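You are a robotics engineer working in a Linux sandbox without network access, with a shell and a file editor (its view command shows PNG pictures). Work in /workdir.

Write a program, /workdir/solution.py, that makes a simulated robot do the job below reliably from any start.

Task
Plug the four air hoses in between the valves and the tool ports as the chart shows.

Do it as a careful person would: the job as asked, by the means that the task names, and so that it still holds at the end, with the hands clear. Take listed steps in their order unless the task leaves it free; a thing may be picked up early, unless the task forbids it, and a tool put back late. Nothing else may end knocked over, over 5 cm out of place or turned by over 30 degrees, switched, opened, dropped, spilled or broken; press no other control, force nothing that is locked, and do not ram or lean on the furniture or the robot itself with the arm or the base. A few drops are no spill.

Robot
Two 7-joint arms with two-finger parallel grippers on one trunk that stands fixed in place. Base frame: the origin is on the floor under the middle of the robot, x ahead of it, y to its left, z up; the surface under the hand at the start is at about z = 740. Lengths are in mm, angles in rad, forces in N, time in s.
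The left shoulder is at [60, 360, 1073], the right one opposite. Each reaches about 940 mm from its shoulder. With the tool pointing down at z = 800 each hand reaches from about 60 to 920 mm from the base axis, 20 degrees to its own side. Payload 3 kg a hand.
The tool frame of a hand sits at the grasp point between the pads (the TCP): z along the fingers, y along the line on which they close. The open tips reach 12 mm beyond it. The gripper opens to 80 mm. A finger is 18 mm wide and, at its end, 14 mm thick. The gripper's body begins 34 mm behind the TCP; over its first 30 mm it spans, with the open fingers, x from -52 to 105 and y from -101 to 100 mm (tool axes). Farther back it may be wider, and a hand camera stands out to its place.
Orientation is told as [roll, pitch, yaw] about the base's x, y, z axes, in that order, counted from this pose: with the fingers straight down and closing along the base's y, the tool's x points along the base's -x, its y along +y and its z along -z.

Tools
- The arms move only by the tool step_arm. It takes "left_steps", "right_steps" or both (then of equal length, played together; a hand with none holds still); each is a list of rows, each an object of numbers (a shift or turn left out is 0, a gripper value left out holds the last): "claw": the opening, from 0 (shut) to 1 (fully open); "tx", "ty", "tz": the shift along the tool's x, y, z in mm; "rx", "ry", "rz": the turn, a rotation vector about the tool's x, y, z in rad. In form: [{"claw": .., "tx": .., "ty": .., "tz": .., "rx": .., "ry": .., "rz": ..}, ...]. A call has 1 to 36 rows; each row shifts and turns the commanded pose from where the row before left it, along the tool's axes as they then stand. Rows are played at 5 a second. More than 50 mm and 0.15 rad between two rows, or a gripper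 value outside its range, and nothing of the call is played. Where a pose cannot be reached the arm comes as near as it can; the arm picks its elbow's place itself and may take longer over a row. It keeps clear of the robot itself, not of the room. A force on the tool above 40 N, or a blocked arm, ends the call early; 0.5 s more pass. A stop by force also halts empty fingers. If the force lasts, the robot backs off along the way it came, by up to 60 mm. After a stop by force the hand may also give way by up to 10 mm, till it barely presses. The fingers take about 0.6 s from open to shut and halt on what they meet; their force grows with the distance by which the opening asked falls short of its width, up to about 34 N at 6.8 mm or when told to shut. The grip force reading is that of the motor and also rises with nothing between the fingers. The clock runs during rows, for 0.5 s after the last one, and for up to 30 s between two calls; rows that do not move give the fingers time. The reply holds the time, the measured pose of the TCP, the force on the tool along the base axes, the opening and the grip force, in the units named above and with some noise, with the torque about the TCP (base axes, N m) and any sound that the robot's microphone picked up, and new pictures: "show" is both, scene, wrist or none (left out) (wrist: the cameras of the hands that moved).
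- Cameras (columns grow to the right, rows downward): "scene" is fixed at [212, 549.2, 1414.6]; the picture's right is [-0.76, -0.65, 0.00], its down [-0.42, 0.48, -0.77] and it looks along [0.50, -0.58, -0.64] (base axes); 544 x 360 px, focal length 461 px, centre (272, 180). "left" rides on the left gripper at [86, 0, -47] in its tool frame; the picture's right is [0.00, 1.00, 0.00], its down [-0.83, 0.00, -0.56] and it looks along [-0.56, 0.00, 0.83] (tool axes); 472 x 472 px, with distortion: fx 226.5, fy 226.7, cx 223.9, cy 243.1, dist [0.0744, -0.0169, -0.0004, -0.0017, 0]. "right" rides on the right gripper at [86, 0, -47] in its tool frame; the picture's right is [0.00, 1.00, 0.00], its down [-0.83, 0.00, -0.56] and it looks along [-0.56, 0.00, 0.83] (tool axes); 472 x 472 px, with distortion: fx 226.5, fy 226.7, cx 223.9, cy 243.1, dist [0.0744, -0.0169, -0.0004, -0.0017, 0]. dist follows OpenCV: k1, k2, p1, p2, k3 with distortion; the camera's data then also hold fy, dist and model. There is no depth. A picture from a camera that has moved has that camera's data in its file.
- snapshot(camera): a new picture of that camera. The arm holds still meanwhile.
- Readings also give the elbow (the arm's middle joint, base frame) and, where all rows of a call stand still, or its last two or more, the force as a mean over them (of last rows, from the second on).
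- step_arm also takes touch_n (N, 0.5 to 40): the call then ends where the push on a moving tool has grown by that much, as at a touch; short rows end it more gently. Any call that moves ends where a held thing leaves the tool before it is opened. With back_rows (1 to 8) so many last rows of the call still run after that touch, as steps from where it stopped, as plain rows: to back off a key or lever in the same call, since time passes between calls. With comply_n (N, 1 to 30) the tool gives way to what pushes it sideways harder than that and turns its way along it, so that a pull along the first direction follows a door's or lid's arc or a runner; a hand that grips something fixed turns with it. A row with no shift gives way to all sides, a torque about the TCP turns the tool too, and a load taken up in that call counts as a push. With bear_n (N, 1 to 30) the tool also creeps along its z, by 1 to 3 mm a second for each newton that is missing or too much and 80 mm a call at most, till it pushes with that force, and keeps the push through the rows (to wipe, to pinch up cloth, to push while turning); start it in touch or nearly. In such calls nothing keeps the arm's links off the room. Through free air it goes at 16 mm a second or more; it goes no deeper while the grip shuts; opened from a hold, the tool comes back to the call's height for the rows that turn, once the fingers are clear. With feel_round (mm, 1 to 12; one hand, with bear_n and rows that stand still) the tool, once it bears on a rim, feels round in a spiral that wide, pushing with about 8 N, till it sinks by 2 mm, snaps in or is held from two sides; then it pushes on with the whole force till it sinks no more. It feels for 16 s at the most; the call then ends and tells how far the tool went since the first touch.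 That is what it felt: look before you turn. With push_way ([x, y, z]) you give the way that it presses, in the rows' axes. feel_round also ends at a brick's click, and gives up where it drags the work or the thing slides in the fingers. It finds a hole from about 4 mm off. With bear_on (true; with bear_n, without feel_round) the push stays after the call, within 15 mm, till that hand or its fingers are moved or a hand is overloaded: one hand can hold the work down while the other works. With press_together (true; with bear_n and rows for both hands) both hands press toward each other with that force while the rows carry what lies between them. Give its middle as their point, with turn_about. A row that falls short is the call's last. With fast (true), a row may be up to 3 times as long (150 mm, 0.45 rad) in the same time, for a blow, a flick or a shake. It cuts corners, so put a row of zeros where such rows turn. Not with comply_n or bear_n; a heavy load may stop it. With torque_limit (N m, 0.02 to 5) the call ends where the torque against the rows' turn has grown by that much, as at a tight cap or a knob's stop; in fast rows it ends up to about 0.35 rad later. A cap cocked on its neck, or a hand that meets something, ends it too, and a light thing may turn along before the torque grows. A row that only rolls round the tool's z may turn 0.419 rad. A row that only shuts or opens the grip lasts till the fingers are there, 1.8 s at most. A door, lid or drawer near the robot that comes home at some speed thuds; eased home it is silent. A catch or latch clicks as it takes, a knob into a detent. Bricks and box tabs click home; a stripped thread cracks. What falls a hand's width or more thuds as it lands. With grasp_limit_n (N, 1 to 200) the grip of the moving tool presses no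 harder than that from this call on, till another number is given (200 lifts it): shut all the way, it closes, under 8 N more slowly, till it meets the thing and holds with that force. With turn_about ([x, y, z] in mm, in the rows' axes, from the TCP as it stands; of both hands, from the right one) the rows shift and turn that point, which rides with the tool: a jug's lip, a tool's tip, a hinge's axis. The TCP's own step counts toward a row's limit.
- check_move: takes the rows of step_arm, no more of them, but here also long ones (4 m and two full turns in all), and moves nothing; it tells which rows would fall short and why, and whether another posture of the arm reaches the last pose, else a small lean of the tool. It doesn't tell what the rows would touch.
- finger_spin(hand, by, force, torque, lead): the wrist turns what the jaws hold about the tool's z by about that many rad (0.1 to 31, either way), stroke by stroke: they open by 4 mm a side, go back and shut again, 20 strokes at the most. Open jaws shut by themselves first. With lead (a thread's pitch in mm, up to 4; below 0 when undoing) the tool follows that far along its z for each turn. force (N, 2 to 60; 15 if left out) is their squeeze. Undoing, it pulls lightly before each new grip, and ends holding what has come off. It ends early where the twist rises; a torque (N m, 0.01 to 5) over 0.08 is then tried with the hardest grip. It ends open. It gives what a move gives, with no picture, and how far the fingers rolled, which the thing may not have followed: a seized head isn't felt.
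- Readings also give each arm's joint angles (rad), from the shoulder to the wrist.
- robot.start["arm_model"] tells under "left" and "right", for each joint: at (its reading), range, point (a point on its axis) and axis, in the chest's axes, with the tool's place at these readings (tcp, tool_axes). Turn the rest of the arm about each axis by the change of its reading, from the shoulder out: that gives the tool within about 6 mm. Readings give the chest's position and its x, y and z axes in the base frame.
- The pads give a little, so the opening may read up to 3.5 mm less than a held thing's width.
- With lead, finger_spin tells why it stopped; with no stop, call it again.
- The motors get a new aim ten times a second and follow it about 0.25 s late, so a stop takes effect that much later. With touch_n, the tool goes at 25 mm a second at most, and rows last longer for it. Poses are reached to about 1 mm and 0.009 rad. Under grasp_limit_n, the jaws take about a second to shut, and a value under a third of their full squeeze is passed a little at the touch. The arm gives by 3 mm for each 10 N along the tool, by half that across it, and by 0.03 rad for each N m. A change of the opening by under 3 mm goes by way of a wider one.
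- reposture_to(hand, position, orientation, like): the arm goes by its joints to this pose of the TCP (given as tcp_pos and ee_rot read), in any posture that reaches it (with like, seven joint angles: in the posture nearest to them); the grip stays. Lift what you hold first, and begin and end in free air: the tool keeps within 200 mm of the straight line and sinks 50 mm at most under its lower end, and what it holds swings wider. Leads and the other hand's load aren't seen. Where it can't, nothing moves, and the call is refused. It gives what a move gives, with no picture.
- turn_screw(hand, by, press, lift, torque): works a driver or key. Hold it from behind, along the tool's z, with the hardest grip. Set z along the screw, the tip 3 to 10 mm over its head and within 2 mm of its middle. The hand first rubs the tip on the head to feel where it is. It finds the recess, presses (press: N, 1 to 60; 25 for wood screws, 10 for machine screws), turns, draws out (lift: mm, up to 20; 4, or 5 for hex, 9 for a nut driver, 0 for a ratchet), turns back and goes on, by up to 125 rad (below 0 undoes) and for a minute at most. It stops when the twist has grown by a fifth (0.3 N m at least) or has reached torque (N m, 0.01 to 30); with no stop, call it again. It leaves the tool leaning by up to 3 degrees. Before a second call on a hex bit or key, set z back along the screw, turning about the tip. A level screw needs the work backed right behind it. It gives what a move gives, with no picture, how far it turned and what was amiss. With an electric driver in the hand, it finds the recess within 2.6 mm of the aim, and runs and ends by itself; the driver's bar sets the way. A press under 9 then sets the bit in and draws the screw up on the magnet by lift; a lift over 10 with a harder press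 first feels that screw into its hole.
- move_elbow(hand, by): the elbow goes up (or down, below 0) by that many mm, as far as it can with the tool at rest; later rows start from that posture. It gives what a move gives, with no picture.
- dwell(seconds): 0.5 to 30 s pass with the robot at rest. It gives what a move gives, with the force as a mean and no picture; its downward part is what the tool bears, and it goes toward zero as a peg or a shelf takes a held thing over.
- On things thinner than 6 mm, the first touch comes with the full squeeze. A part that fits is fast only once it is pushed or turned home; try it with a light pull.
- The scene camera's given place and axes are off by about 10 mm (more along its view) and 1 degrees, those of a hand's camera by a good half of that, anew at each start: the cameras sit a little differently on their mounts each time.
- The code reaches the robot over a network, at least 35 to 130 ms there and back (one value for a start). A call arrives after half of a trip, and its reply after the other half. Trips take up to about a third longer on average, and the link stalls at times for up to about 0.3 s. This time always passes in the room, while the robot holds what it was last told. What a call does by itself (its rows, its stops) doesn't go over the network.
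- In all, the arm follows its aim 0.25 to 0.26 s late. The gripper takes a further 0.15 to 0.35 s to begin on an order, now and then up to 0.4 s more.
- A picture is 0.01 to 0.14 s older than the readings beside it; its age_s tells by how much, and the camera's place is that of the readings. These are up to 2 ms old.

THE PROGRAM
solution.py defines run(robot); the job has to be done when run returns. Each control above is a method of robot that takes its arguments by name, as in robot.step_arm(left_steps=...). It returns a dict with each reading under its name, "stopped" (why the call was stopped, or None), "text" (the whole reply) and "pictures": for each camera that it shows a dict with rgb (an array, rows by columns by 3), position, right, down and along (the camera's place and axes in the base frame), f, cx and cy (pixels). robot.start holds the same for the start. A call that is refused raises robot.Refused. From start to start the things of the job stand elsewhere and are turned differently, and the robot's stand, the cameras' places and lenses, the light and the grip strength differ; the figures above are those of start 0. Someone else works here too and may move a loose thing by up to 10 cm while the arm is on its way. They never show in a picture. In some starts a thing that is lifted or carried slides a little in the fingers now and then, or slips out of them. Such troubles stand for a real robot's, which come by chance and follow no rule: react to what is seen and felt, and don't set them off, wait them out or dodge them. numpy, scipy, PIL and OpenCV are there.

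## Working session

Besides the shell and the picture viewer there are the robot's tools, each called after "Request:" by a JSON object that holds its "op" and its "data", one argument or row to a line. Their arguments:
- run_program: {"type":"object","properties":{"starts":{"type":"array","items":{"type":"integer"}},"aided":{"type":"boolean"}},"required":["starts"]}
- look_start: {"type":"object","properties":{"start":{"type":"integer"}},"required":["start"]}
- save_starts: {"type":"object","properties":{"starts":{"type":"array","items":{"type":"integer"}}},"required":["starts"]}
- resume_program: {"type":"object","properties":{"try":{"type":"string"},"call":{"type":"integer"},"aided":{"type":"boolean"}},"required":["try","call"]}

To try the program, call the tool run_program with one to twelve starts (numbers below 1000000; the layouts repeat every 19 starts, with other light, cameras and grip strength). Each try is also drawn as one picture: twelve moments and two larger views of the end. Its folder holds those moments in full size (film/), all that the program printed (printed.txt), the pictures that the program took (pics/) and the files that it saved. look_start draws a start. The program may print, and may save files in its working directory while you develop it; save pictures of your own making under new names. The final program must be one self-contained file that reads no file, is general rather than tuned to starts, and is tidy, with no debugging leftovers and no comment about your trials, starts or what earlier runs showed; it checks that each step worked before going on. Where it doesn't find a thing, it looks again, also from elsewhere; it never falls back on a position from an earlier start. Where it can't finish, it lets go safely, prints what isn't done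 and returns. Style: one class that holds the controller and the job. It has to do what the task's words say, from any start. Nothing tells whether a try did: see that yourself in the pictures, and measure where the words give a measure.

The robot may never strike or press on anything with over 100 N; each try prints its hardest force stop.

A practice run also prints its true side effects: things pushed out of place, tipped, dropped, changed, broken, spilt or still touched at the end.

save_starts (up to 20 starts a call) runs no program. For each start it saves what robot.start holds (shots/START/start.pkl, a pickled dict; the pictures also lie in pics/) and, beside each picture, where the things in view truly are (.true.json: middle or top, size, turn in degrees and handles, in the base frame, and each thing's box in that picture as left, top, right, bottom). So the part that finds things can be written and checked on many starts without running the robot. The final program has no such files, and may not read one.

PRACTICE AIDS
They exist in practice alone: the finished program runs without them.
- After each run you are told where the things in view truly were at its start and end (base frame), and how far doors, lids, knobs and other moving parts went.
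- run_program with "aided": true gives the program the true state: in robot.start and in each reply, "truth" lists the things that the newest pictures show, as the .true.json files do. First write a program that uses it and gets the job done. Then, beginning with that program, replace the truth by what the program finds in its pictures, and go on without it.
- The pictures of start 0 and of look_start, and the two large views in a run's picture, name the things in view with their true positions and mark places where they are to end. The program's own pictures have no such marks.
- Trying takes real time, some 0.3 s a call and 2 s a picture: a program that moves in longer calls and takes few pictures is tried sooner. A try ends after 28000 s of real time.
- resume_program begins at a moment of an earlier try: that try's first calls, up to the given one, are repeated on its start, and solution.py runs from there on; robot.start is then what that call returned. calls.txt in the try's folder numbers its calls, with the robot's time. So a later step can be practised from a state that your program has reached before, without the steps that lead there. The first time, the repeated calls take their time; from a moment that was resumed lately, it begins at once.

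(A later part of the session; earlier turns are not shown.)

```bash
cd /workdir && cat src/00_head.py src/10_move.py src/20_cam.py
```

```text
"""Plugs four air hoses in between the valves and the tool ports as the chart shows.

The hand cameras find the two blocks and read the chart. Then, hose by hose, one hand lifts a hose, the other
takes the plug that hangs from it, and both carry it to its sockets. Each plug is felt into its socket, pressed
home and tried with a light pull. At the end all sockets are looked at once more.
"""
import itertools
from types import SimpleNamespace as Record

import cv2
import numpy as np
from scipy.optimize import least_squares
from scipy.spatial.transform import Rotation

HANDS = ("left", "right")
SIDE = {"left": 1, "right": -1}
COLOURS = ("red", "yellow", "blue", "black")
UP = np.array([0.0, 0.0, 1.0])
TOOL_DOWN = np.diag([-1.0, 1.0, -1.0])
CAMERA_AT = np.array([86.0, 0.0, -47.0])
CAMERA_LOOK = np.array([-0.5624, 0.0, 0.8269])
TABLE_GUESS = 740.0

# The two manifolds, in mm. A block's frame sits on the table under the middle of its row of
# labels, x towards the sockets. "body" is the block's (x from, x to, half length), "fitting" the
# (x, half width, height) of the solenoid or nipple that goes with each socket.
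BLOCKS = {
    "valve": Record(pitch=60.1, label=(28.3, 26.4), label_z=38.6, socket_x=46.7, body=(-21, 70, 133), fitting=(0, 18, 38.6)),
    "port": Record(pitch=76.2, label=(24.4, 66.5), label_z=24.3, socket_x=40.3, body=(-15, 76, 161), fitting=(86, 10, 22)),
}
BLOCK_TOP = 24.0
SOCKET_TOP = 46.0

# A plug is told by the middle of its sleeve and the direction of its tip.
TIP = 37.5
STEM = 14.0
# Its outline: (along, across, towards the eye, outward along, outward across, weight, kind).
# Kind 0 is an edge of the coloured part, kind 1 one of the bare metal.
OUTLINE = np.array([(s, side * t, u, ds, side * dt, weight, kind) for side in (-1, 1) for s, t, u, ds, dt, weight, kind in (
    *((s, 7.5, 0, 0, 1, 1.0, 0) for s in (-8, -4, 0, 4, 8)),
    (10.5, 2.0, 7.2, 1, 0, 1.0, 0), (10.5, 5.0, 5.6, 1, 0, 1.0, 0), (-10.5, 5.3, 5.3, -1, 0, 1.5, 0),
    *((s, 3.0, 0, 0, 1, 0.8, 0) for s in (-15, -20, -26)),
    *((s, 8.6, 0, 0, 1, 0.6, 1) for s in (13, 17, 21)),
    *((s, 3.5, 0, 0, 1, 0.6, 1) for s in (27, 31, 35)),
    (23.5, 6.0, 5.5, 1, 0, 0.8, 1), (TIP, 1.2, 3.0, 1, 0, 0.8, 1))])
# A hose keeps a bend in its middle, this far from either plug; plugged in, it arches this high.
LEG = 205.0
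ARCH_TOP = 275.0

# The degrees between fingers and plug at which the hose clears the hand, and the camera the blocks.
GRIP_ANGLE = 48.0
OPENING = 36.0
HAND_GAP = 60.0
# The steps that a hose may take before it is given up.
PATIENCE = 40
# Where a tilted hand may lean over the blocks, 180 being towards the robot.
LEANS = {"left": np.arange(70.0, 201, 10), "right": np.arange(160.0, 291, 10)}

# The hand without its fingers, as boxes in the tool frame: middle, half size, turn about y.
HAND = (((0, 0, -42), (20, 101, 8), 0), ((0, 0, -78), (29, 101, 28), 0), ((-40, 0, -60), (12, 21, 22), 0),
        ((88.5, 0, -59.5), (12, 15, 15), -39), ((52, 0, -77), (27, 5, 5), -25), ((0, 0, -180), (48, 48, 75), 0))


class Trouble(Exception):
    """A step did not work out."""


class HoseJob:
    """The controller of both arms, and the job."""

    def __init__(self, robot):
        self.robot = robot
        self.state = dict(robot.start)
        self.posture = {hand: list(robot.start[hand + "_joint angles"]) for hand in HANDS}
        self.mount = {hand: np.zeros(6) for hand in HANDS}
        self.table = TABLE_GUESS
        self.blocks = {}
        self.seated = {}
        self.loose = {}
        self.side = {}
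        self.grip = {}
        self.partner = np.zeros((0, 5))
        self.chart = None
        self.colour = COLOURS[0]
        self.troubles = 0
        self.steps = dict.fromkeys(COLOURS, 0)
        self.snapped = False
        self.doubt = False
        self.random = np.random.default_rng(0)

    # ------------------------------------------------------------------ geometry

    @staticmethod
    def other(hand):
        return HANDS[hand == "left"]

    @staticmethod
    def unit(v):
        v = np.asarray(v, float)
        return v / (np.linalg.norm(v, axis=-1, keepdims=True) + 1e-12)

    @staticmethod
    def heading(degrees):
        a = np.radians(degrees)
        return np.stack([np.cos(a), np.sin(a), np.zeros_like(a)], -1)

    @staticmethod
    def bearing(v):
        return np.degrees(np.arctan2(v[..., 1], v[..., 0])) % 360

    @staticmethod
    def wrap(degrees):
        return (degrees + 180) % 360 - 180

    def frame(self, direction, side, angle):
        """Tool axes that hold a plug at this angle to the fingers, with the camera on that side of it."""
        side, a = self.unit(side - direction * (side @ direction)), np.radians(angle)
        x, z = direction * np.sin(a) + side * np.cos(a), direction * np.cos(a) - side * np.sin(a)
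        return np.array([x, np.cross(z, x), z]).T

    def leaning(self, azimuth, tilt):
        """Tool axes with the camera towards the azimuth and the hand tilted that way."""
        return self.frame(-UP, self.heading(azimuth), tilt)

    @staticmethod
    def midway(one, other):
        """The tool axes half way between two others, the way round that the wrist can turn."""
        turns = Rotation.from_matrix(np.array([one, other]) @ TOOL_DOWN).as_quat(canonical=True)
        return Rotation.from_quat(turns.sum(0)).as_matrix() @ TOOL_DOWN

    @staticmethod
    def azimuth(axes):
        """Where the camera of a hand stands, 180 being towards the robot."""
        _, _, z, w = Rotation.from_matrix(axes @ TOOL_DOWN).as_quat(canonical=True)
        return 180 + np.degrees(2 * np.arctan2(z, w))

    # ------------------------------------------------------------------ what is in the way

    def ground(self, points, margin=0.0):
        """The height of the table, the blocks and the seated plugs, grown sideways by the margin."""
        height = np.zeros(points.shape[:-1])
        for name, pose in self.blocks.items():
            block, (c, s) = BLOCKS[name], (np.cos(pose[3]), np.sin(pose[3]))
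            dx, dy = points[..., 0] - pose[0], points[..., 1] - pose[1]
            x, y = c * dx + s * dy, c * dy - s * dx
            slot = np.clip(np.round(1.5 - y / block.pitch), 0, 3).astype(int)
            beside = abs(y - (1.5 - slot) * block.pitch) - margin
            tops = np.array([SOCKET_TOP + 34 * ((name, i) in self.seated) for i in range(4)])
            body = (x > block.body[0] - margin) & (x < block.body[1] + margin) & (abs(y) < block.body[2] + margin)
            fitting = (abs(x - block.fitting[0]) < block.fitting[1] + margin) & (beside < block.fitting[1])
            socket = np.hypot(x - block.socket_x, beside + margin) < 10.5 + margin
            height = np.max([height, BLOCK_TOP * body, block.fitting[2] * fitting, tops[slot] * socket], 0)
        return self.table + height

    @staticmethod
    def plug_points(plug):
        return np.array([[*(plug.centre + s * plug.direction), radius, 1.0] for s, radius in ((-6, 8), (5, 8), (17, 9.5), (32, 5))])

    def arch(self, colour):
        """Points along a hose that has an end in a socket, from that end on."""
        ends = [(self.socket(*key) + 34 * UP, UP) for key, owner in self.seated.items() if owner == colour]
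        ends += [(plug.centre - 10 * plug.direction, -plug.direction) for plug in map(self.held, self.grip) if plug.colour == colour]
        (a, out_a), (b, out_b), t = ends[0], ends[-1], np.linspace(0, 1, 36)[:, None]
        points = (1 - t) ** 3 * a + 3 * (1 - t) * t * ((1 - t) * (a + 235 * out_a) + t * (b + 235 * out_b)) + t ** 3 * b
        steady = self.connected(colour)
        return np.c_[points, 3 + (60 if steady else 80) * t * (1 - t), 0.05 + 0.2 * abs(2 * t - 1) ** 6 + (0 if steady else 0.07)]

    def soft_things(self, held=None):
        """Points on the hoses: x, y, z, radius, and how bad it is to touch them. Of a held hose only the foot counts."""
        things = [self.partner] + [points for colour, points in self.loose.items() if colour != held]
        for colour in set(self.seated.values()):
            things.append(self.arch(colour)[:4 if colour == held else None])
        return np.concatenate(things)

    @staticmethod
    def hand_boxes(width, load=()):
        fingers = [box for side in (-1, 1) for box in (((0, side * (width / 2 + 7), -1), (9, 7, 13), 0),
                                                       ((0, side * (width / 2 + 14), -25), (10, 11, 10), 0))]
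        return [(np.array(middle, float), np.array(half, float), Rotation.from_euler("y", turn, degrees=True).as_matrix())
                for middle, half, turn in (*fingers, *HAND, *load)]

    def hand_points(self, boxes):
        """Points on the boxes, each with the room that it needs below it."""
        points = []
        for index, (middle, half, axes) in enumerate(boxes):
            spacing = 24 if half.min() > 40 else 13 if half.max() > 30 else 8
            grid = np.stack(np.meshgrid(*(np.linspace(-h, h, int(2 * h / spacing) + 2) for h in half)), -1).reshape(-1, 3)
            skin = grid[np.isclose(abs(grid), half).any(1)]
            points.append(np.c_[middle + skin @ axes.T, np.full(len(skin), -1.0 if index in (0, 2) else 3.0)])
        return np.concatenate(points)

    def hand_as_thing(self, pose, width):
        skin = self.hand_points(self.hand_boxes(width))[::2, :3]
        return np.c_[pose[0] + skin @ pose[1].T, np.tile([12.0, 0.1], (len(skin), 1))]

    def between(self, one, other):
        """The gap between the two hands at these poses."""
        boxes = self.hand_boxes(27.0)
        local = (self.hand_as_thing(other, 27.0)[:, :3] - one[0]) @ one[1]
        return min(np.linalg.norm(np.maximum(abs((local - middle) @ turn) - half, 0), axis=1).min() for middle, half, turn in boxes)

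    def crowding(self, poses, width, margin=0.0, load=(), held=None):
        """For each pose of a hand how badly it runs into things; 0 where it is clear of all."""
        places, axes = np.array([p for p, _ in poses]), np.array([r for _, r in poses])
        boxes = self.hand_boxes(width, load)
        skin = self.hand_points(boxes)
        points = places[:, None] + skin[:, :3] @ axes.transpose(0, 2, 1)
        lack = skin[:, 3] + margin + self.ground(points, 2 + margin) - points[..., 2]
        cost = np.clip(lack, 0, 8).max(1) * 3
        soft = self.soft_things(held)
        soft = soft[(abs(soft[:, :3] - places.mean(0)) < np.ptp(places, axis=0) + 280).all(1)]
        local, gap = (soft[:, :3] - places[:, None]) @ axes, np.inf
        for middle, half, turn in boxes:
            gap = np.minimum(gap, np.linalg.norm(np.maximum(abs((local - middle) @ turn) - half, 0), axis=2))
        return cost + np.clip(soft[:, 3] + margin - gap, 0, None) @ soft[:, 4]

    def pinching(self, poses, width, plug):
        """For each pose of a hand how much it would pinch on shutting, besides this plug or piece of hose."""
        cost = 0.0
        itself = self.loose.get(plug.colour, np.zeros((0, 5)))
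        for soft, own in ((self.soft_things(plug.colour), 0), (itself, 6.5 if plug.behind else 10)):
            local = abs(np.array([(soft[:, :3] - p) @ axes for p, axes in poses]) - [0, 0, 4])
            cost = cost + 1.2 * ((local < [17, width / 2 + 2, 18]).all(2) & (local[..., 1] >= own)).sum(1)
        return cost

    # ------------------------------------------------------------------ moving

    def pose(self, hand):
        return (np.array(self.state[hand + "_tcp_pos"], float),
                Rotation.from_euler("xyz", self.state[hand + "_ee_rot"]).as_matrix() @ TOOL_DOWN)

    @staticmethod
    def in_step(ways, step, turn):
        """Each hand's way cut into equally many small steps."""
        poses = {hand: [way[0]] for hand, way in ways.items()}
        for legs in zip(*(zip(way, way[1:]) for way in ways.values())):
            shifts = [goal[0] - start[0] for start, goal in legs]
            spins = [Rotation.from_matrix(start[1].T @ goal[1]).as_rotvec() for start, goal in legs]
            count = int(max(np.linalg.norm(shifts, axis=1).max() / step, np.linalg.norm(spins, axis=1).max() / turn)) + 1
            parts = np.arange(1, count + 1)[:, None] / count
            for hand, ((p, axes), _), shift, spin in zip(ways, legs, shifts, spins):
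                poses[hand] += zip(p + parts * shift, axes @ Rotation.from_rotvec(parts * spin).as_matrix())
        return poses

    def poses_along(self, way, step, turn):
        return self.in_step({None: way}, step, turn)[None]

    def rows(self, ways, step, turn):
        """For each hand the rows that take it along its way."""
        poses = self.in_step({hand: [self.pose(hand), *way] for hand, way in ways.items()}, step, turn)
        return {hand: [dict(zip(("tx", "ty", "tz", "rx", "ry", "rz"),
                                map(float, [*(goal - p) @ axes, *Rotation.from_matrix(axes.T @ goal_axes).as_rotvec()])))
                       for (p, axes), (goal, goal_axes) in zip(way, way[1:])] for hand, way in poses.items()}

    def play(self, rows, **options):
        """Plays the rows of one hand or both, and notices when a plug snaps in, pops out or slips.

        A slip is a trouble at once, unless the other hand is pressing its own plug in."""
        for first in range(0, max(map(len, rows.values())), 36):
            steps = {hand + "_steps": some[first:first + 36] for hand, some in rows.items()}
            reply = self.robot.step_arm(**steps, **options)
            self.state.update(reply)
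            self.snapped |= "snap" in (reply.get("heard") or "")
            self.doubt |= "pop" in (reply.get("heard") or "")
            for hand, grip in list(self.grip.items()):
                width = self.state[hand + "_width"]
                if width < (10 if grip.ready else 2):
                    grip.ready = False
                    if width < 2:
                        del self.grip[hand]
                    if hand in rows or "bear_n" not in options:
                        raise Trouble(f"the {grip.colour} plug slipped in the {hand} hand")
            if reply["stopped"]:
                break
        return reply

    def verdict(self, ways):
        """What the robot says about these ways."""
        for step, turn in ((40, 0.14), (70, 0.25), (150, 0.5)):
            rows = self.rows(ways, step, turn)
            if max(map(len, rows.values())) <= 36:
                break
        try:
            return self.robot.check_move(**{hand + "_steps": some for hand, some in rows.items()})["text"]
        except self.robot.Refused:
            return ""

    def reachable(self, ways):
        return "every row is in reach" in self.verdict(ways)

    def possible(self, hand, pose):
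        """Whether any posture of the arm has its hand there."""
        return "no clear posture" not in self.verdict({hand: [pose]})

    def miss(self, hand, pose):
        """How far the hand is from a pose, in mm; a degree counts as one."""
        p, axes = self.pose(hand)
        return np.linalg.norm(p - pose[0]) + np.degrees(Rotation.from_matrix(axes.T @ pose[1]).magnitude())

    def move(self, ways, step=40.0, turn=0.13, **options):
        reply = self.play(self.rows(ways, step, turn), **options)
        for hand, way in ways.items():
            if reply["stopped"] or self.miss(hand, way[-1]) > 15:
                raise Trouble(f"the {hand} hand did not get to its goal ({reply['stopped'] or 'out of reach'})")

    def glide(self, hand, way):
        """Moves with gentle starts, turns and stops, which set a hanging plug swinging least."""
        step = 18.0
        while len(poses := self.poses_along([self.pose(hand), *way], step, step / 180)) > 26:
            step *= 1.1
        kernel = np.convolve(np.ones(5), np.ones(7)) / 35
        track = np.array([[*p, *Rotation.from_matrix(axes @ TOOL_DOWN).as_quat(canonical=True)] for p, axes in poses])
        track = np.array([np.convolve(np.pad(column, 10, "edge"), kernel, "valid") for column in track.T]).T
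        smooth = [(row[:3], Rotation.from_quat(row[3:]).as_matrix() @ TOOL_DOWN) for row in track[1:]]
        self.move({hand: smooth}, step=48, turn=0.148)

    def creep(self, hand, goal, axes=None, touch=6.0, step=5.0):
        """Moves slowly to a pose; False if it touches something first."""
        pose = (goal, self.pose(hand)[1] if axes is None else axes)
        for _ in range(2):
            if self.play(self.rows({hand: [pose]}, step, 0.05), touch_n=touch)["stopped"]:
                return False
            if self.miss(hand, pose) < 1.2:
                break
        return self.miss(hand, pose) < 6

    def set_opening(self, hand, width):
        if width == 0 or abs(self.state[hand + "_width"] - width) > 2:
            self.play({hand: [{"claw": width / 80}] + [{}] * 2})
        return self.state[hand + "_width"]

    def route(self, hand, goal, onward=(), load=(), held=None, heights=(0, 70, 200), limit=6.0):
        """A clear way to the goal that the arm can follow, or None. It backs out, swings round and comes in."""
        if not all(self.possible(hand, pose) for pose in (goal, *onward[-1:])):
            return None
        start, width = self.pose(hand), self.state[hand + "_width"]
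        middle, ways = ((start[0] + goal[0]) / 2, self.midway(start[1], goal[1])), []
        for outs, rise in itertools.product(itertools.product((0, 60, 130), repeat=3), heights):
            level = max(start[0][2], goal[0][2]) + rise if rise or load else 0
            way = [start] + [(np.r_[(p + out * self.heading(self.azimuth(axes)))[:2], max(p[2], level)], axes)
                             for out, (p, axes) in zip(outs, (start, middle, goal))] + [goal]
            ways.append((sum(np.linalg.norm(b[0] - a[0]) for a, b in zip(way, way[1:])), way))
        floor, roomy_floor = (max(self.crowding([start, goal], width, margin, load, held)) for margin in (0.0, 8.0))
        rated, checks = [], 0
        for length, way in sorted(ways, key=lambda item: item[0]):
            poses = self.poses_along(way, 25, 0.2)
            cost = max(self.crowding(poses, width, 0.0, load, held)) - floor + 0.1 * max(
                0, max(self.crowding(poses, width, 8.0, load, held)) - roomy_floor)
            if cost < 0.2 and checks < 8:
                checks += 1
                if self.reachable({hand: [*way[1:], *onward]}):
                    return way[1:]
            else:
                rated.append((cost + 0.004 * length, cost, way))
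        for _, cost, way in sorted(rated, key=lambda item: item[0])[:6]:
            if cost < limit and self.reachable({hand: [*way[1:], *onward]}):
                return way[1:]
        return None

    def resting(self, hand):
        return np.array([290.0, SIDE[hand] * 580.0, self.table + 230]), TOOL_DOWN

    def rest(self, hand):
        """Takes a hand to its resting place, or else into free air, and from there the arm to its first posture."""
        pose, (p, axes) = self.resting(hand), self.pose(hand)
        if self.miss(hand, pose) < 10:
            return
        self.mind(self.other(hand))
        stops = [pose[0] + [270, -SIDE[hand] * 130, 100]]
        stops += [np.r_[(p + out * self.heading(self.azimuth(axes)))[:2], self.table + height] for height in (400, 300) for out in (60, 0)]
        for limit, goal in itertools.product((6.0, 40.0), [pose, (stops[0], TOOL_DOWN), *((stop, axes) for stop in stops)]):
            if way := self.route(hand, goal, limit=limit):
                self.move({hand: way})
                break
        try:
            self.state.update(self.robot.reposture_to(hand=hand, position=pose[0].tolist(), orientation=[0.0, 0.0, 0.0],
                                                      like=self.posture[hand]))
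        except self.robot.Refused:
            return
        if self.state["stopped"]:
            raise Trouble(f"the {hand} arm was stopped on its way to rest")

    def mind(self, hand):
        self.partner = self.hand_as_thing(self.pose(hand), self.state[hand + "_width"])

    def use(self, hand):
        """Gets the other hand out of the way, unless it holds something."""
        if self.other(hand) not in self.grip:
            self.rest(self.other(hand))
        self.mind(self.other(hand))

    def snap(self, hand):
        self.play({hand: [{}] * 2})
        reply = self.robot.snapshot(camera=hand)
        self.state.update(reply)
        return self.make_view(hand, reply["pictures"][hand])

    def look(self, hand, target, stances, count, dip=0.0):
        """Views of the target from the first stances (azimuth, tilt, distance) that the hand can take.

        With dip the target lies that many degrees off the camera's axis, away from the fingers."""
        self.use(hand)
        views, sight = [], Rotation.from_euler("y", dip, degrees=True).apply(CAMERA_LOOK)
        for azimuth, tilt, distance in stances:
            axes = self.leaning(azimuth, tilt)
            pose = (target - axes @ (CAMERA_AT + distance * sight), axes)
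            if (len(views) < count and abs(azimuth - 180) < 125
                    and self.crowding([pose], self.state[hand + "_width"], 12.0)[0] < 0.3):
                way = self.route(hand, pose)
                if way:
                    self.move({hand: way})
                    views.append(self.snap(hand))
        return views

    # ------------------------------------------------------------------ cameras

    def make_view(self, camera, picture):
        u, _, vt = np.linalg.svd(np.array([picture["right"], picture["down"], picture["along"]]).T)
        lens = np.array([[picture["f"], 0, picture["cx"]],
                         [0, picture.get("fy", picture["f"]), picture["cy"]], [0, 0, 1]], float)
        view = Record(camera=camera, rgb=np.asarray(picture["rgb"]), lens=lens, maps={},
                      dist=np.array(picture.get("dist", np.zeros(5)), float),
                      given=(np.array(picture["position"], float), u @ vt))
        if camera in HANDS:
            view.tool, view.width = self.pose(camera), self.state[camera + "_width"]
        return self.remount(view, self.mount.get(camera, np.zeros(6)))

    @staticmethod
    def remount(view, mount):
        p, axes = view.given
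        view.p, view.axes = p + axes @ mount[:3], axes @ Rotation.from_rotvec(mount[3:]).as_matrix()
        return view

    @staticmethod
    def project(view, points):
        """Pixels of points; those behind the camera land outside the picture."""
        q = (np.asarray(points) - view.p) @ view.axes
        depth = np.maximum(q[..., 2], 1e-3)
        x, y = np.clip(q[..., 0] / depth, -1.8, 1.8), np.clip(q[..., 1] / depth, -1.8, 1.8)
        k1, k2, p1, p2, k3 = view.dist
        r = x * x + y * y
        bounded = np.minimum(r, 2.4)
        f = 1 + bounded * (k1 + bounded * (k2 + bounded * k3))
        return np.stack([(x * f + 2 * p1 * x * y + p2 * (r + 2 * x * x)) * view.lens[0, 0] + view.lens[0, 2],
                         (y * f + p1 * (r + 2 * y * y) + 2 * p2 * x * y) * view.lens[1, 1] + view.lens[1, 2]], -1)

    @staticmethod
    def undistort(view, pixels):
        return cv2.undistortPoints(np.asarray(pixels, float).reshape(-1, 1, 2), view.lens, view.dist)[:, 0]

    def rays(self, view, pixels):
        flat = self.undistort(view, pixels)
        return self.unit(np.c_[flat, np.ones(len(flat))] @ view.axes.T)

    def on_plane(self, view, pixels, z):
        d = self.rays(view, pixels)
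        return view.p + d * ((z - view.p[2]) / np.minimum(d[:, 2], -1e-3))[:, None]

    @staticmethod
    def sample(image, pixels, outside=0.0):
        flat = np.asarray(pixels, np.float32).reshape(-1, 2)
        count = len(flat)
        grid = np.pad(flat, ((0, -count % 256), (0, 0))).reshape(-1, 256, 2)
        values = cv2.remap(image, grid, None, cv2.INTER_LINEAR, borderValue=[outside] * 4)
        return values.reshape(-1, *image.shape[2:])[:count].reshape(np.shape(pixels)[:-1] + image.shape[2:])

    def colour_map(self, view, name):
        """How much each pixel looks like the named colour, from 0 to 1."""
        if name not in view.maps:
            rgb = view.rgb.astype(np.float32)
            top = rgb.max(2)
            greyish = (rgb.min(2) > 0.6 * top) & (top >= np.percentile(top, 60))
            white = np.median(rgb[greyish], 0) if greyish.any() else np.full(3, 150.0, np.float32)
            r, g, b = np.moveaxis(rgb / white, 2, 0)
            top = np.maximum(np.maximum(r, g), b)
            ramp = lambda value, low, high: np.clip((value - low) / (high - low), 0, 1).astype(np.float32)
            view.maps.update(
                grey=(r + g + b) / 3,
                white=np.minimum(np.minimum(r, g), b),
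                red=ramp((r - np.maximum(g, b)) / (r + 0.08), 0.12, 0.5),
                yellow=ramp((np.minimum(r, 1.25 * g) - b) / (r + 0.08), 0.15, 0.65) * ramp(r / (g + 0.01), 0.85, 1.0)
                * ramp(g / (r + 0.01), 0.5, 0.65),
                blue=ramp((b - np.maximum(r, g)) / (b + 0.08), 0.08, 0.33),
                green=ramp((g - np.maximum(r, b)) / (g + 0.08), 0.08, 0.24),
                black=ramp(top, 0.55, 0.2) * ramp((top - np.minimum(np.minimum(r, g), b)) / (top + 0.15), 0.4, 0.2))
        return view.maps[name]
```

```bash
cd /workdir && cat src/30_survey.py src/40_plug.py
```

```text
    # ------------------------------------------------------------------ the blocks and the chart

    def on_block(self, name, points, pose=None):
        pose = self.blocks[name] if pose is None else pose
        return Rotation.from_rotvec([0, 0, pose[3]]).apply(np.reshape(points, (-1, 3))).reshape(np.shape(points)) + pose[:3]

    @staticmethod
    def label_corners(name):
        block = BLOCKS[name]
        return np.array([[[sx * block.label[0] / 2, (1.5 - i) * block.pitch + sy * block.label[1] / 2, block.label_z]
                          for sx, sy in ((1, 1), (1, -1), (-1, -1), (-1, 1))] for i in range(4)])

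    def socket(self, name, index):
        block = BLOCKS[name]
        return self.on_block(name, [block.socket_x, (1.5 - index) * block.pitch, SOCKET_TOP])

    def green_block(self, view):
        """The middle of the green block as this view shows it, or None."""
        mask = cv2.morphologyEx((self.colour_map(view, "green") > 0.5).astype(np.uint8), cv2.MORPH_CLOSE, np.ones((7, 7)))
        outlines = cv2.findContours(mask, cv2.RETR_EXTERNAL, cv2.CHAIN_APPROX_NONE)[0]
        for outline in sorted(outlines, key=len, reverse=True)[:4]:
            points = self.on_plane(view, outline[:, 0], self.table + BLOCK_TOP)
            middle, size, _ = cv2.minAreaRect(points[:, :2].astype(np.float32))
            if 200 < max(size) < 420 and 50 < min(size) < 170 and np.hypot(*middle) < 1100:
                return np.array([*middle, self.table + BLOCK_TOP])
        return None

    def match_block(self, view, name, around):
        """The rough pose of a block, from its row of labels in a view from above."""
        block, step = BLOCKS[name], 2.0
        x, y = np.meshgrid(np.arange(-18, 19, step), np.arange(-160, 161, step), indexing="ij")
        beside = np.min([abs(y - (1.5 - i) * block.pitch) for i in range(4)], 0)
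        outside = np.maximum(abs(x) - block.label[0] / 2, beside - block.label[1] / 2)
        template = np.where(outside < 0, 0.8, 0.15 if name == "port" else np.where(outside < 5, 0.0, 0.7)).astype(np.float32)
        u, v = np.meshgrid(np.arange(-230, 231, step), np.arange(-330, 331, step), indexing="ij")
        grid = np.stack([u, v, np.full_like(u, block.label_z)], -1)
        best = (0.0, None)
        for yaw in np.radians(np.arange(-50, 51, 2.0)):
            frame = np.array([around[0], around[1], self.table, yaw])
            flat = self.sample(self.colour_map(view, "white"), self.project(view, self.on_block(name, grid, frame)), 0.7)
            _, score, _, (col, row) = cv2.minMaxLoc(cv2.matchTemplate(flat, template, cv2.TM_CCOEFF_NORMED))
            if score > best[0]:
                best = (score, np.r_[self.on_block(name, [u[row, col] + 18, v[row, col] + 160, 0], frame), yaw])
        return best

    def white_quads(self, view):
        """The corners of all light four-sided patches, to a fraction of a pixel."""
        light, found = self.colour_map(view, "white"), []
        for level in np.arange(0.35, 1.4, 0.1):
            for outline in cv2.findContours((light > level).astype(np.uint8), cv2.RETR_CCOMP, cv2.CHAIN_APPROX_NONE)[0]:
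                area = -cv2.contourArea(outline, True)
                if not 250 < area < 12000:
                    continue
                hull = cv2.convexHull(outline)
                quad = cv2.approxPolyDP(hull, 0.025 * cv2.arcLength(hull, True), True)[:, 0].astype(np.float32)
                if (len(quad) == 4 and min(area, cv2.contourArea(quad)) > 0.9 * cv2.contourArea(hull)
                        and quad.min() > 4 and quad.max() < len(light) - 5
                        and all(np.linalg.norm(quad.mean(0) - other.mean(0)) > 6 for other in found)):
                    found.append(quad)
        return [self.sharpen_quad(view, self.sharpen_quad(view, quad)) for quad in found]

    def sharpen_quad(self, view, quad):
        lines, across = [], np.arange(-2.5, 2.51, 0.25)
        for a, b in zip(quad, np.roll(quad, -1, 0)):
            normal = self.unit([b[1] - a[1], a[0] - b[0]])
            normal *= np.sign(normal @ (a - quad.mean(0)))
            along = a + np.linspace(0.15, 0.85, 12)[:, None] * (b - a)
            values = self.sample(self.colour_map(view, "white"), along[:, None] + across[:, None] * normal)
            fall = np.maximum(values[:, :-1] - values[:, 1:], 0) ** 2 + 1e-12
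            edge = self.undistort(view, along + (fall @ (across[:-1] + 0.125) / fall.sum(1))[:, None] * normal)
            normal = np.linalg.svd(edge - edge.mean(0))[2][1]
            lines.append([*normal, -normal @ edge.mean(0)])
        corners = np.cross(np.roll(lines, 1, 0), lines)
        return self.project(view, view.p + corners / corners[:, 2:] @ view.axes.T)

    def adjust(self, views):
        """Fits the mounts of the hand cameras and the poses of the blocks to the corners of the labels."""
        quads = [self.white_quads(view) for view in views]

        def apply(x):
            self.mount = {"left": x[:6], "right": x[6:12]}
            self.blocks = {"valve": x[[12, 13, 14, 15]], "port": x[[16, 17, 14, 18]]}
            for view in views:
                self.remount(view, self.mount[view.camera])
            return np.concatenate([self.on_block(name, self.label_corners(name)) for name in BLOCKS])

        def errors(x):
            labels = apply(x)
            return np.concatenate([(self.project(view, labels[index]) - quad).ravel() for view, index, quad in pairs]
                                  + [0.3 * x[:12] / np.tile([6, 6, 6, 0.01, 0.01, 0.01], 2)])

        x = np.r_[self.mount["left"], self.mount["right"], self.blocks["valve"], self.blocks["port"][[0, 1, 3]]]
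        for reach in (24.0, 8.0, 2.5):
            labels, pairs = apply(x), []
            for view, found in zip(views, quads):
                for (index, label), quad in itertools.product(enumerate(labels), found):
                    seen = self.on_plane(view, quad, label[0, 2])
                    shift = seen.mean(0) - label.mean(0)
                    gaps = np.linalg.norm(label[:, None] + shift - seen, axis=2)
                    if np.linalg.norm(shift) < reach and gaps.min(1).max() < 1.5 + reach / 5:
                        pairs.append((view, index, quad[gaps.argmin(1)]))
            counts = [sum(view.camera == hand and index // 4 == block for view, index, _ in pairs)
                      for hand in HANDS for block in (0, 1)]
            if min(counts) < 4:
                return False
            fit = least_squares(errors, x, loss="soft_l1", f_scale=0.4, x_scale="jac")
            x = fit.x
        apply(x)
        self.table = x[14]
        return np.median(abs(fit.fun)) < 0.6

    def label_pictures(self, views, name):
        """For each label of a block its upright picture, from the view that shows it largest."""
        pictures = []
        for corners in self.on_block(name, self.label_corners(name)):
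            down, right = np.meshgrid(np.linspace(0.06, 0.94, 36), np.linspace(0.03, 0.97, 96 if name == "port" else 36), indexing="ij")
            grid = corners[0] + right[..., None] * (corners[1] - corners[0]) + down[..., None] * (corners[3] - corners[0])
            layers = [self.sample(self.colour_map(view, "grey"), self.project(view, grid)) for view in views]
            layers = [(layer - layer.mean()) / (layer.std() + 1e-6) for layer in layers]
            pictures.append(np.median(layers, 0).astype(np.float32))
        return pictures

    def chart_bars(self, view, colour):
        """The two ends, in reading order, of each straight level bar of that colour."""
        reading, bars = np.cross(view.axes[:, 2], UP), []
        count, parts = cv2.connectedComponents((self.colour_map(view, colour) > 0.4).astype(np.uint8))
        for part in np.flatnonzero(np.bincount(parts.ravel())[1:] > 80) + 1:
            points = self.undistort(view, np.argwhere(parts == part)[:, ::-1])
            axes = np.linalg.svd(points - points.mean(0), full_matrices=False)[2]
            along, across = axes @ (points - points.mean(0)).T
            if along.std() > 10 * across.std():
                ends = points.mean(0) + np.percentile(along, [0.5, 99.5])[:, None] * axes[0]
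                bars.append(ends[np.argsort(ends @ (reading @ view.axes)[:2])])
        return bars

    def chart_cells(self, view):
        """For each colour the upright pictures of the number and the word at the ends of its bar."""
        def cell(transform, left, right, row, half, width):
            grid = np.stack(np.meshgrid(np.linspace(left, right, width), np.linspace(row - half, row + half, 40)), -1)
            flat = cv2.perspectiveTransform(grid, transform)
            return self.project(view, view.p + np.dstack([flat, np.ones(flat.shape[:2])]) @ view.axes.T)

        best = (0.5, None, None)
        for bars in itertools.product(*(self.chart_bars(view, colour) for colour in COLOURS[:3])):
            order = np.argsort([-bar.mean(0) @ view.axes[2, :2] for bar in bars])
            ends = np.concatenate([bars[i] for i in order])
            for black in range(4):
                rows = [row for row in range(4) if row != black]
                model = np.array([[end, row] for row in rows for end in (0.0, 1.0)])
                transform = cv2.findHomography(model, ends)[0]
                if transform is None:
                    continue
                misfit = abs(cv2.perspectiveTransform(model[None], transform)[0] - ends).max() * view.lens[0, 0]
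                dark = self.sample(self.colour_map(view, "grey"), cell(transform, 0.05, 0.95, black, 0.2, 40), 1.0)
                score = 1 - np.percentile(dark.min(0), 90) / np.percentile(dark, 90) - 0.05 * misfit
                if score > best[0]:
                    best = (score, transform, dict(zip([COLOURS[i] for i in order] + ["black"], rows + [black])))
        _, transform, rows = best
        if transform is None:
            return None
        grey = self.colour_map(view, "grey")
        return {"valve": [self.sample(grey, cell(transform, -0.28, -0.04, rows[colour], 0.38, 40)) for colour in COLOURS],
                "port": [self.sample(grey, cell(transform, 0.98, 1.76, rows[colour], 0.45, 110)) for colour in COLOURS]}

    @staticmethod
    def digit_likeness(label, cell):
        """How well two digits match once both are scaled to the same box."""
        shapes = []
        for picture in (label, cell):
            ink = picture < (np.percentile(picture, 3) + np.percentile(picture, 75)) / 2
            count, _, boxes, middles = cv2.connectedComponentsWithStats(ink.astype(np.uint8))
            if count < 2:
                return 0.0
            off_centre = np.linalg.norm(middles[1:] - np.array(picture.shape[::-1]) / 2, axis=1)
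            x, y, width, height, _ = boxes[1 + np.argmax(boxes[1:, 4] / (3 + off_centre))]
            shapes.append(cv2.GaussianBlur(cv2.resize(picture[y:y + height, x:x + width], (16, 24)), (0, 0), 1.2).ravel())
        return np.corrcoef(shapes)[0, 1]

    @staticmethod
    def word_likeness(label, cell):
        """How well the word on a label matches that in a cell of the chart, whatever its size."""
        words = [cv2.resize(label[5:-5, 3:-3], size, interpolation=cv2.INTER_AREA)
                 for size in itertools.product(range(70, 104, 2), range(18, 34, 2))]
        return max(cv2.matchTemplate(cell, word, cv2.TM_CCOEFF_NORMED).max() for word in words)

    def read_chart(self, view, labels):
        """For each colour its valve and its port, or None if this view leaves doubt."""
        cells = self.chart_cells(view)
        if cells is None:
            return None
        chart = {colour: {} for colour in COLOURS}
        for name, likeness in (("valve", self.digit_likeness), ("port", self.word_likeness)):
            scores = np.array([[likeness(label, cell) for label in labels[name]] for cell in cells[name]])
            ranking = sorted((scores[range(4), choice].sum(), choice) for choice in itertools.permutations(range(4)))
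            if ranking[-1][0] < 2.2 or ranking[-1][0] - ranking[-2][0] < 0.2:
                return None
            for colour, index in zip(COLOURS, ranking[-1][1]):
                chart[colour][name] = index
        return chart

    def find_green_block(self):
        for camera, picture in self.robot.start["pictures"].items():
            middle = self.green_block(self.make_view(camera, picture))
            if middle is not None:
                return middle
        for hand, y in itertools.product(HANDS, (50, 300)):
            for view in self.look(hand, np.array([730.0, SIDE[hand] * y, self.table]), [(180, -10, 380)], 1):
                middle = self.green_block(view)
                if middle is not None:
                    return middle
        raise Trouble("the tool ports were not found")

    def survey(self):
        """Finds the blocks and the true places of the hand cameras, and reads the chart."""
        target, views = self.find_green_block() + [-40, 0, 6], []
        for further in (0, 35, -25):
            for hand in HANDS:
                turn = SIDE[hand] * (1 + further / 150)
                views += self.look(hand, target, [(180, -5, 300 + further), (180 + 35 * turn, 0, 280 + further),
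                                                  (180 - 65 * turn, 0, 270 + further), (180, 25, 270 + further)], 4)
            for name in BLOCKS:
                fits = [self.match_block(view, name, target) for view in views[::4]]
                self.blocks[name] = max(fits, key=lambda fit: fit[0])[1]
            if self.adjust(views):
                break
            self.blocks = {}
        else:
            raise Trouble("the blocks were not found")
        labels = {name: self.label_pictures(views, name) for name in BLOCKS}
        for hand, y, turn, distance in (("right", 0, 0, 430), ("left", 120, 0, 400), ("right", -120, 0, 400),
                                        ("left", 300, -15, 430), ("right", -300, 15, 430), ("left", 0, -25, 340)):
            for view in self.look(hand, self.on_block("port", [300, y, 130]), [(180 + turn, 35, distance)], 1):
                self.chart = self.read_chart(view, labels)
                if self.chart:
                    return
        raise Trouble("the chart could not be read")

    # ------------------------------------------------------------------ finding plugs

    def open_sight(self, view):
        """1 where the view is not taken up by the hand's own fingers."""
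        if "open" not in view.maps:
            mask, (p, axes) = np.ones(view.rgb.shape[:2], np.float32), view.tool
            for side in (-1, 1):
                corners = [(x, side * (view.width / 2 + y), z) for x in (-11, 11)
                           for y, z in ((-3, 14), (16, 14), (-3, -14), (2, -40), (28, -40))]
                pixels = self.project(view, p + np.array(corners) @ axes.T).astype(np.int32)
                cv2.fillConvexPoly(mask, cv2.convexHull(pixels), 0)
            view.maps["open"] = mask
        return view.maps["open"]

    def outline_fit(self, view, colour, centres, directions, gap):
        """For each plug pose the contrast across each edge of its outline, and whether the edge is in sight."""
        s, t, u, ds, dt, _, kind = OUTLINE.T
        sight = self.unit(centres - view.p)
        across = self.unit(np.cross(directions, sight))
        towards = np.cross(directions, across)
        slope = (directions * sight).sum(1)[:, None]
        rim = np.where(s == 10.5, u, u * ds * np.sign(slope))
        edges = (centres[:, None] + s[:, None] * directions[:, None] + t[:, None] * across[:, None]
                 + rim[..., None] * towards[:, None])
        reach = np.maximum(gap, 0.9 * np.linalg.norm(centres - view.p, axis=1) / view.lens[0, 0])[:, None, None]
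        outward = reach * (ds[:, None] * np.cross(sight, across)[:, None] + dt[:, None] * across[:, None])
        inner, outer = self.project(view, edges - outward), self.project(view, edges + outward)
        tint, grey = self.colour_map(view, colour), self.colour_map(view, "grey")
        tint_in, grey_in, grey_out = self.sample(tint, inner), self.sample(grey, inner), self.sample(grey, outer)
        metal = np.tanh(4 * abs(grey_in - grey_out) / (grey_in + grey_out + 0.2)) * (1 - 0.8 * tint_in)
        if colour == "black":
            coloured = tint_in * np.tanh(1.8 * np.log((grey_out + 0.03) / (grey_in + 0.03)))
        else:
            coloured = tint_in - self.sample(tint, outer)
        return np.where(kind == 0, coloured, metal), self.sample(self.open_sight(view), outer)

    def plug_score(self, views, colour, centres, directions, gap):
        total = weight = 0.0
        for view in views:
            contrast, in_sight = self.outline_fit(view, colour, centres, directions, gap)
            total, weight = total + (contrast * in_sight) @ OUTLINE[:, 5], weight + in_sight @ OUTLINE[:, 5]
        return total / np.maximum(weight, OUTLINE[:, 5].sum() * max(1.0, 0.7 * len(views)))

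    def climb(self, score, start, spread, rounds=9):
        """The best parameters near start, by the cross-entropy method. score also takes the edge gap."""
        mean, cover = np.array(start, float), np.diag(np.square(spread))
        for gap in np.geomspace(2.2, 0.4, rounds):
            trials = self.random.multivariate_normal(mean, cover, 300)
            best = trials[np.argsort(-score(trials, gap))[:30]]
            mean, cover = best.mean(0), 0.9 * np.cov(best.T) + 0.25 * cover
        return mean

    def refine_plug(self, views, colour, centre, direction, lying=False):
        def score(x, gap):
            directions = self.unit(x[:, 3:])
            doubt = 1e-5 * np.square(x[:, :3] - centre).sum(1)
            if lying:
                doubt += 0.002 * np.abs(x[:, 2] - self.table - 8) + 0.15 * np.abs(directions[:, 2])
            return self.plug_score(views, colour, x[:, :3], directions, gap) - doubt

        x = self.climb(score, np.r_[centre, direction], [2.0] * 3 + [0.13] * 3)
        plug = Record(colour=colour, centre=x[:3], direction=self.unit(x[3:]), views=views, lying=lying, seated=False, behind=0.0)
        plug.score = self.certainty(views, plug)
        return plug

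    def certainty(self, views, plug):
        """Like plug_score, but low where the sleeve's width or one of its ends does not show."""
        fits = [self.outline_fit(view, plug.colour, plug.centre[None], plug.direction[None], 1.5) for view in views]
        contrast, in_sight = np.concatenate([fit[0] for fit in fits]), np.concatenate([fit[1] for fit in fits])
        s = OUTLINE[:, 0]
        weakest = min((contrast * in_sight)[:, part].sum() / max(in_sight[:, part].sum(), 1.0)
                      for part in (abs(s) < 9, s == 10.5, s < -9))
        overall = self.plug_score(views, plug.colour, plug.centre[None], plug.direction[None], 1.5)[0]
        return 0.6 * overall + 0.4 * min(overall, weakest)

    def find_plugs(self, views, colour, low, high, lying=False):
        """The plugs of a colour whose sleeves lie in the box from low to high, best first."""
        points = np.stack(np.meshgrid(*(np.arange(a, b, 3.5) for a, b in zip(low, high))), -1).reshape(-1, 3)
        for patch, keep in (([(0, 0)], 20000), ([(0, 0), (4, 2), (-4, -2), (2, -4), (-2, 4)], 1500)):
            votes = 0.0
            for view in views:
                pixels = self.project(view, points[:, None] + np.array(patch) @ view.axes[:, :2].T)
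                in_sight = self.sample(self.open_sight(view), pixels)
                tint = self.sample(self.colour_map(view, colour), pixels)
                votes = votes + (tint * in_sight + 0.35 * (1 - in_sight)).mean(1)
            best = np.argsort(-votes)[:keep]
            points = points[best[votes[best] > 0.5 * len(views)]]
            if not len(points):
                return []
        slopes = (0,) if lying else (-85, -65, -45, -22, 0, 25)
        directions = np.array([self.heading(a) * np.cos(e) + UP * np.sin(e) for e in np.radians(slopes)
                               for a in np.arange(0, 360, 360 / round(1 + 17 * np.cos(e)))])
        scores = np.array([self.plug_score(views, colour, points, np.tile(d, (len(points), 1)), 2.5) for d in directions])
        plugs, top = [], scores.max(0)
        for _ in range(5):
            i = top.argmax()
            if top[i] < 0.2:
                break
            top[np.linalg.norm(points - points[i], axis=1) < 14] = 0
            plugs.append(self.refine_plug(views, colour, points[i], directions[scores[:, i].argmax()], lying))
        plugs.sort(key=lambda plug: -plug.score)
        return [plug for i, plug in enumerate(plugs)
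                if all(np.linalg.norm(plug.centre - better.centre) > 13 for better in plugs[:i])]

    def check_grip(self, hand):
        """Looks how far the plug has slid along itself in the fingers."""
        grip, view, (p, axes) = self.grip[hand], self.snap(hand), self.pose(hand)
        basis = np.array([grip.direction, [0, 1, 0], np.cross([0, 1, 0], grip.direction)])
        grid = np.meshgrid(np.arange(-12, 16, 0.5), np.arange(-2, 2.1, 0.5), np.arange(-4, 4.1))
        shifts = np.stack(grid, -1).reshape(-1, 3)
        scores = self.plug_score([view], grip.colour, p + (grip.centre + shifts @ basis) @ axes.T,
                                 np.tile(axes @ grip.direction, (len(shifts), 1)), 1.0) - 0.002 * shifts[:, 2] ** 2
        if scores.max() > 0.2:
            grip.centre = grip.centre + shifts[scores.argmax(), 0] * grip.direction

    def bow(self, views, plug):
        """How far the hose has left the axis of its plug 70 mm behind the sleeve."""
        grid = np.stack(np.meshgrid(*[np.arange(-24, 24.1, 1.5)] * 2), -1).reshape(-1, 2)
        offsets, behind = grid @ np.linalg.svd(plug.direction[None])[2][1:], np.arange(30, 85, 6.0)[:, None]
        points = plug.centre - behind * plug.direction + offsets[:, None] * ((behind - 10) / 60) ** 1.5
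        seen = np.mean([self.sample(self.colour_map(view, plug.colour) * self.open_sight(view), self.project(view, points))
                        for view in views], (0, 2))
        return offsets[np.argmax(seen - 3e-4 * np.square(grid).sum(1))]

    def covers(self, view, upper, lower):
        """At how many pixels the upper hose interrupts the lower one."""
        pixels = np.argwhere(self.colour_map(view, upper) * self.open_sight(view) > 0.7)[:, ::-1].astype(float)
        if len(pixels):
            pixels = pixels[self.ground(self.on_plane(view, pixels, self.table + 6), 10) < self.table + 1]
        if not len(pixels):
            return 0
        offsets = self.heading(np.arange(0.0, 180, 7.5))[:, None, :2] * np.array([-15, -11, -7, 7, 11, 15])[:, None]
        both_sides = self.sample(self.colour_map(view, lower) * self.open_sight(view), pixels[:, None, None] + offsets)
        return int((np.sort(both_sides, 2)[..., 0].max(1) > 0.45).sum())

    def hose_points(self, view, colour, plugs):
        """Points of a hose that lies on the table, as soft_things gives them."""
        pixels = np.argwhere(self.colour_map(view, colour) * self.open_sight(view) > 0.6)[:, ::-1]
        points = self.on_plane(view, pixels, self.table + 5) if len(pixels) else np.zeros((0, 3))
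        points = points[np.unique(np.round(points / 5), axis=0, return_index=True)[1]]
        to_plug = np.min([np.linalg.norm(points - plug.centre, axis=1) for plug in plugs], 0)
        points = points[(self.ground(points, 8) < self.table + 1) & (to_plug > 19) & (to_plug < 330)]
        return np.concatenate([np.c_[points, np.tile([4.0, 0.15], (len(points), 1))], *map(self.plug_points, plugs)])

    def shows(self, view, colour, points):
        return self.sample(self.colour_map(view, colour), self.project(view, points)) > 0.45

    def strands(self, views, plugs):
        """Pieces of a lying hose that run straight and alone, each told like a plug.

        With each goes how far behind the nearest plug it is, and whether both legs of the hose may run there."""
        colour, strands = plugs[0].colour, []
        points = self.loose[colour][:, :3]
        for point in points:
            near = points[np.linalg.norm(points - point, axis=1) < 22]
            middle = near.mean(0)
            ahead = min((plug.centre - middle for plug in plugs), key=np.linalg.norm)
            new = all(np.linalg.norm(middle - other.centre) > 16 for other in strands)
            if new and len(near) > 6 and 35 < np.linalg.norm(ahead) < 140:
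                axes = np.linalg.svd(near[:, :2] - middle[:2])[2]
                length, breadth = np.ptp(near[:, :2] @ axes.T, axis=0)
                heights = middle + np.outer([-3, 0, 4], UP)
                if length > 32 and breadth < 12 and all(self.shows(view, colour, heights).any() for view in views):
                    direction = np.r_[axes[0], 0] * np.sign(axes[0] @ ahead[:2])
                    legs = sum(np.linalg.norm(np.cross(middle - plug.centre, plug.direction)) < 25 for plug in plugs)
                    strands.append(Record(colour=colour, centre=middle, direction=direction, lying=True, seated=False,
                                          behind=np.linalg.norm(ahead), double=legs > 1))
        return strands
```

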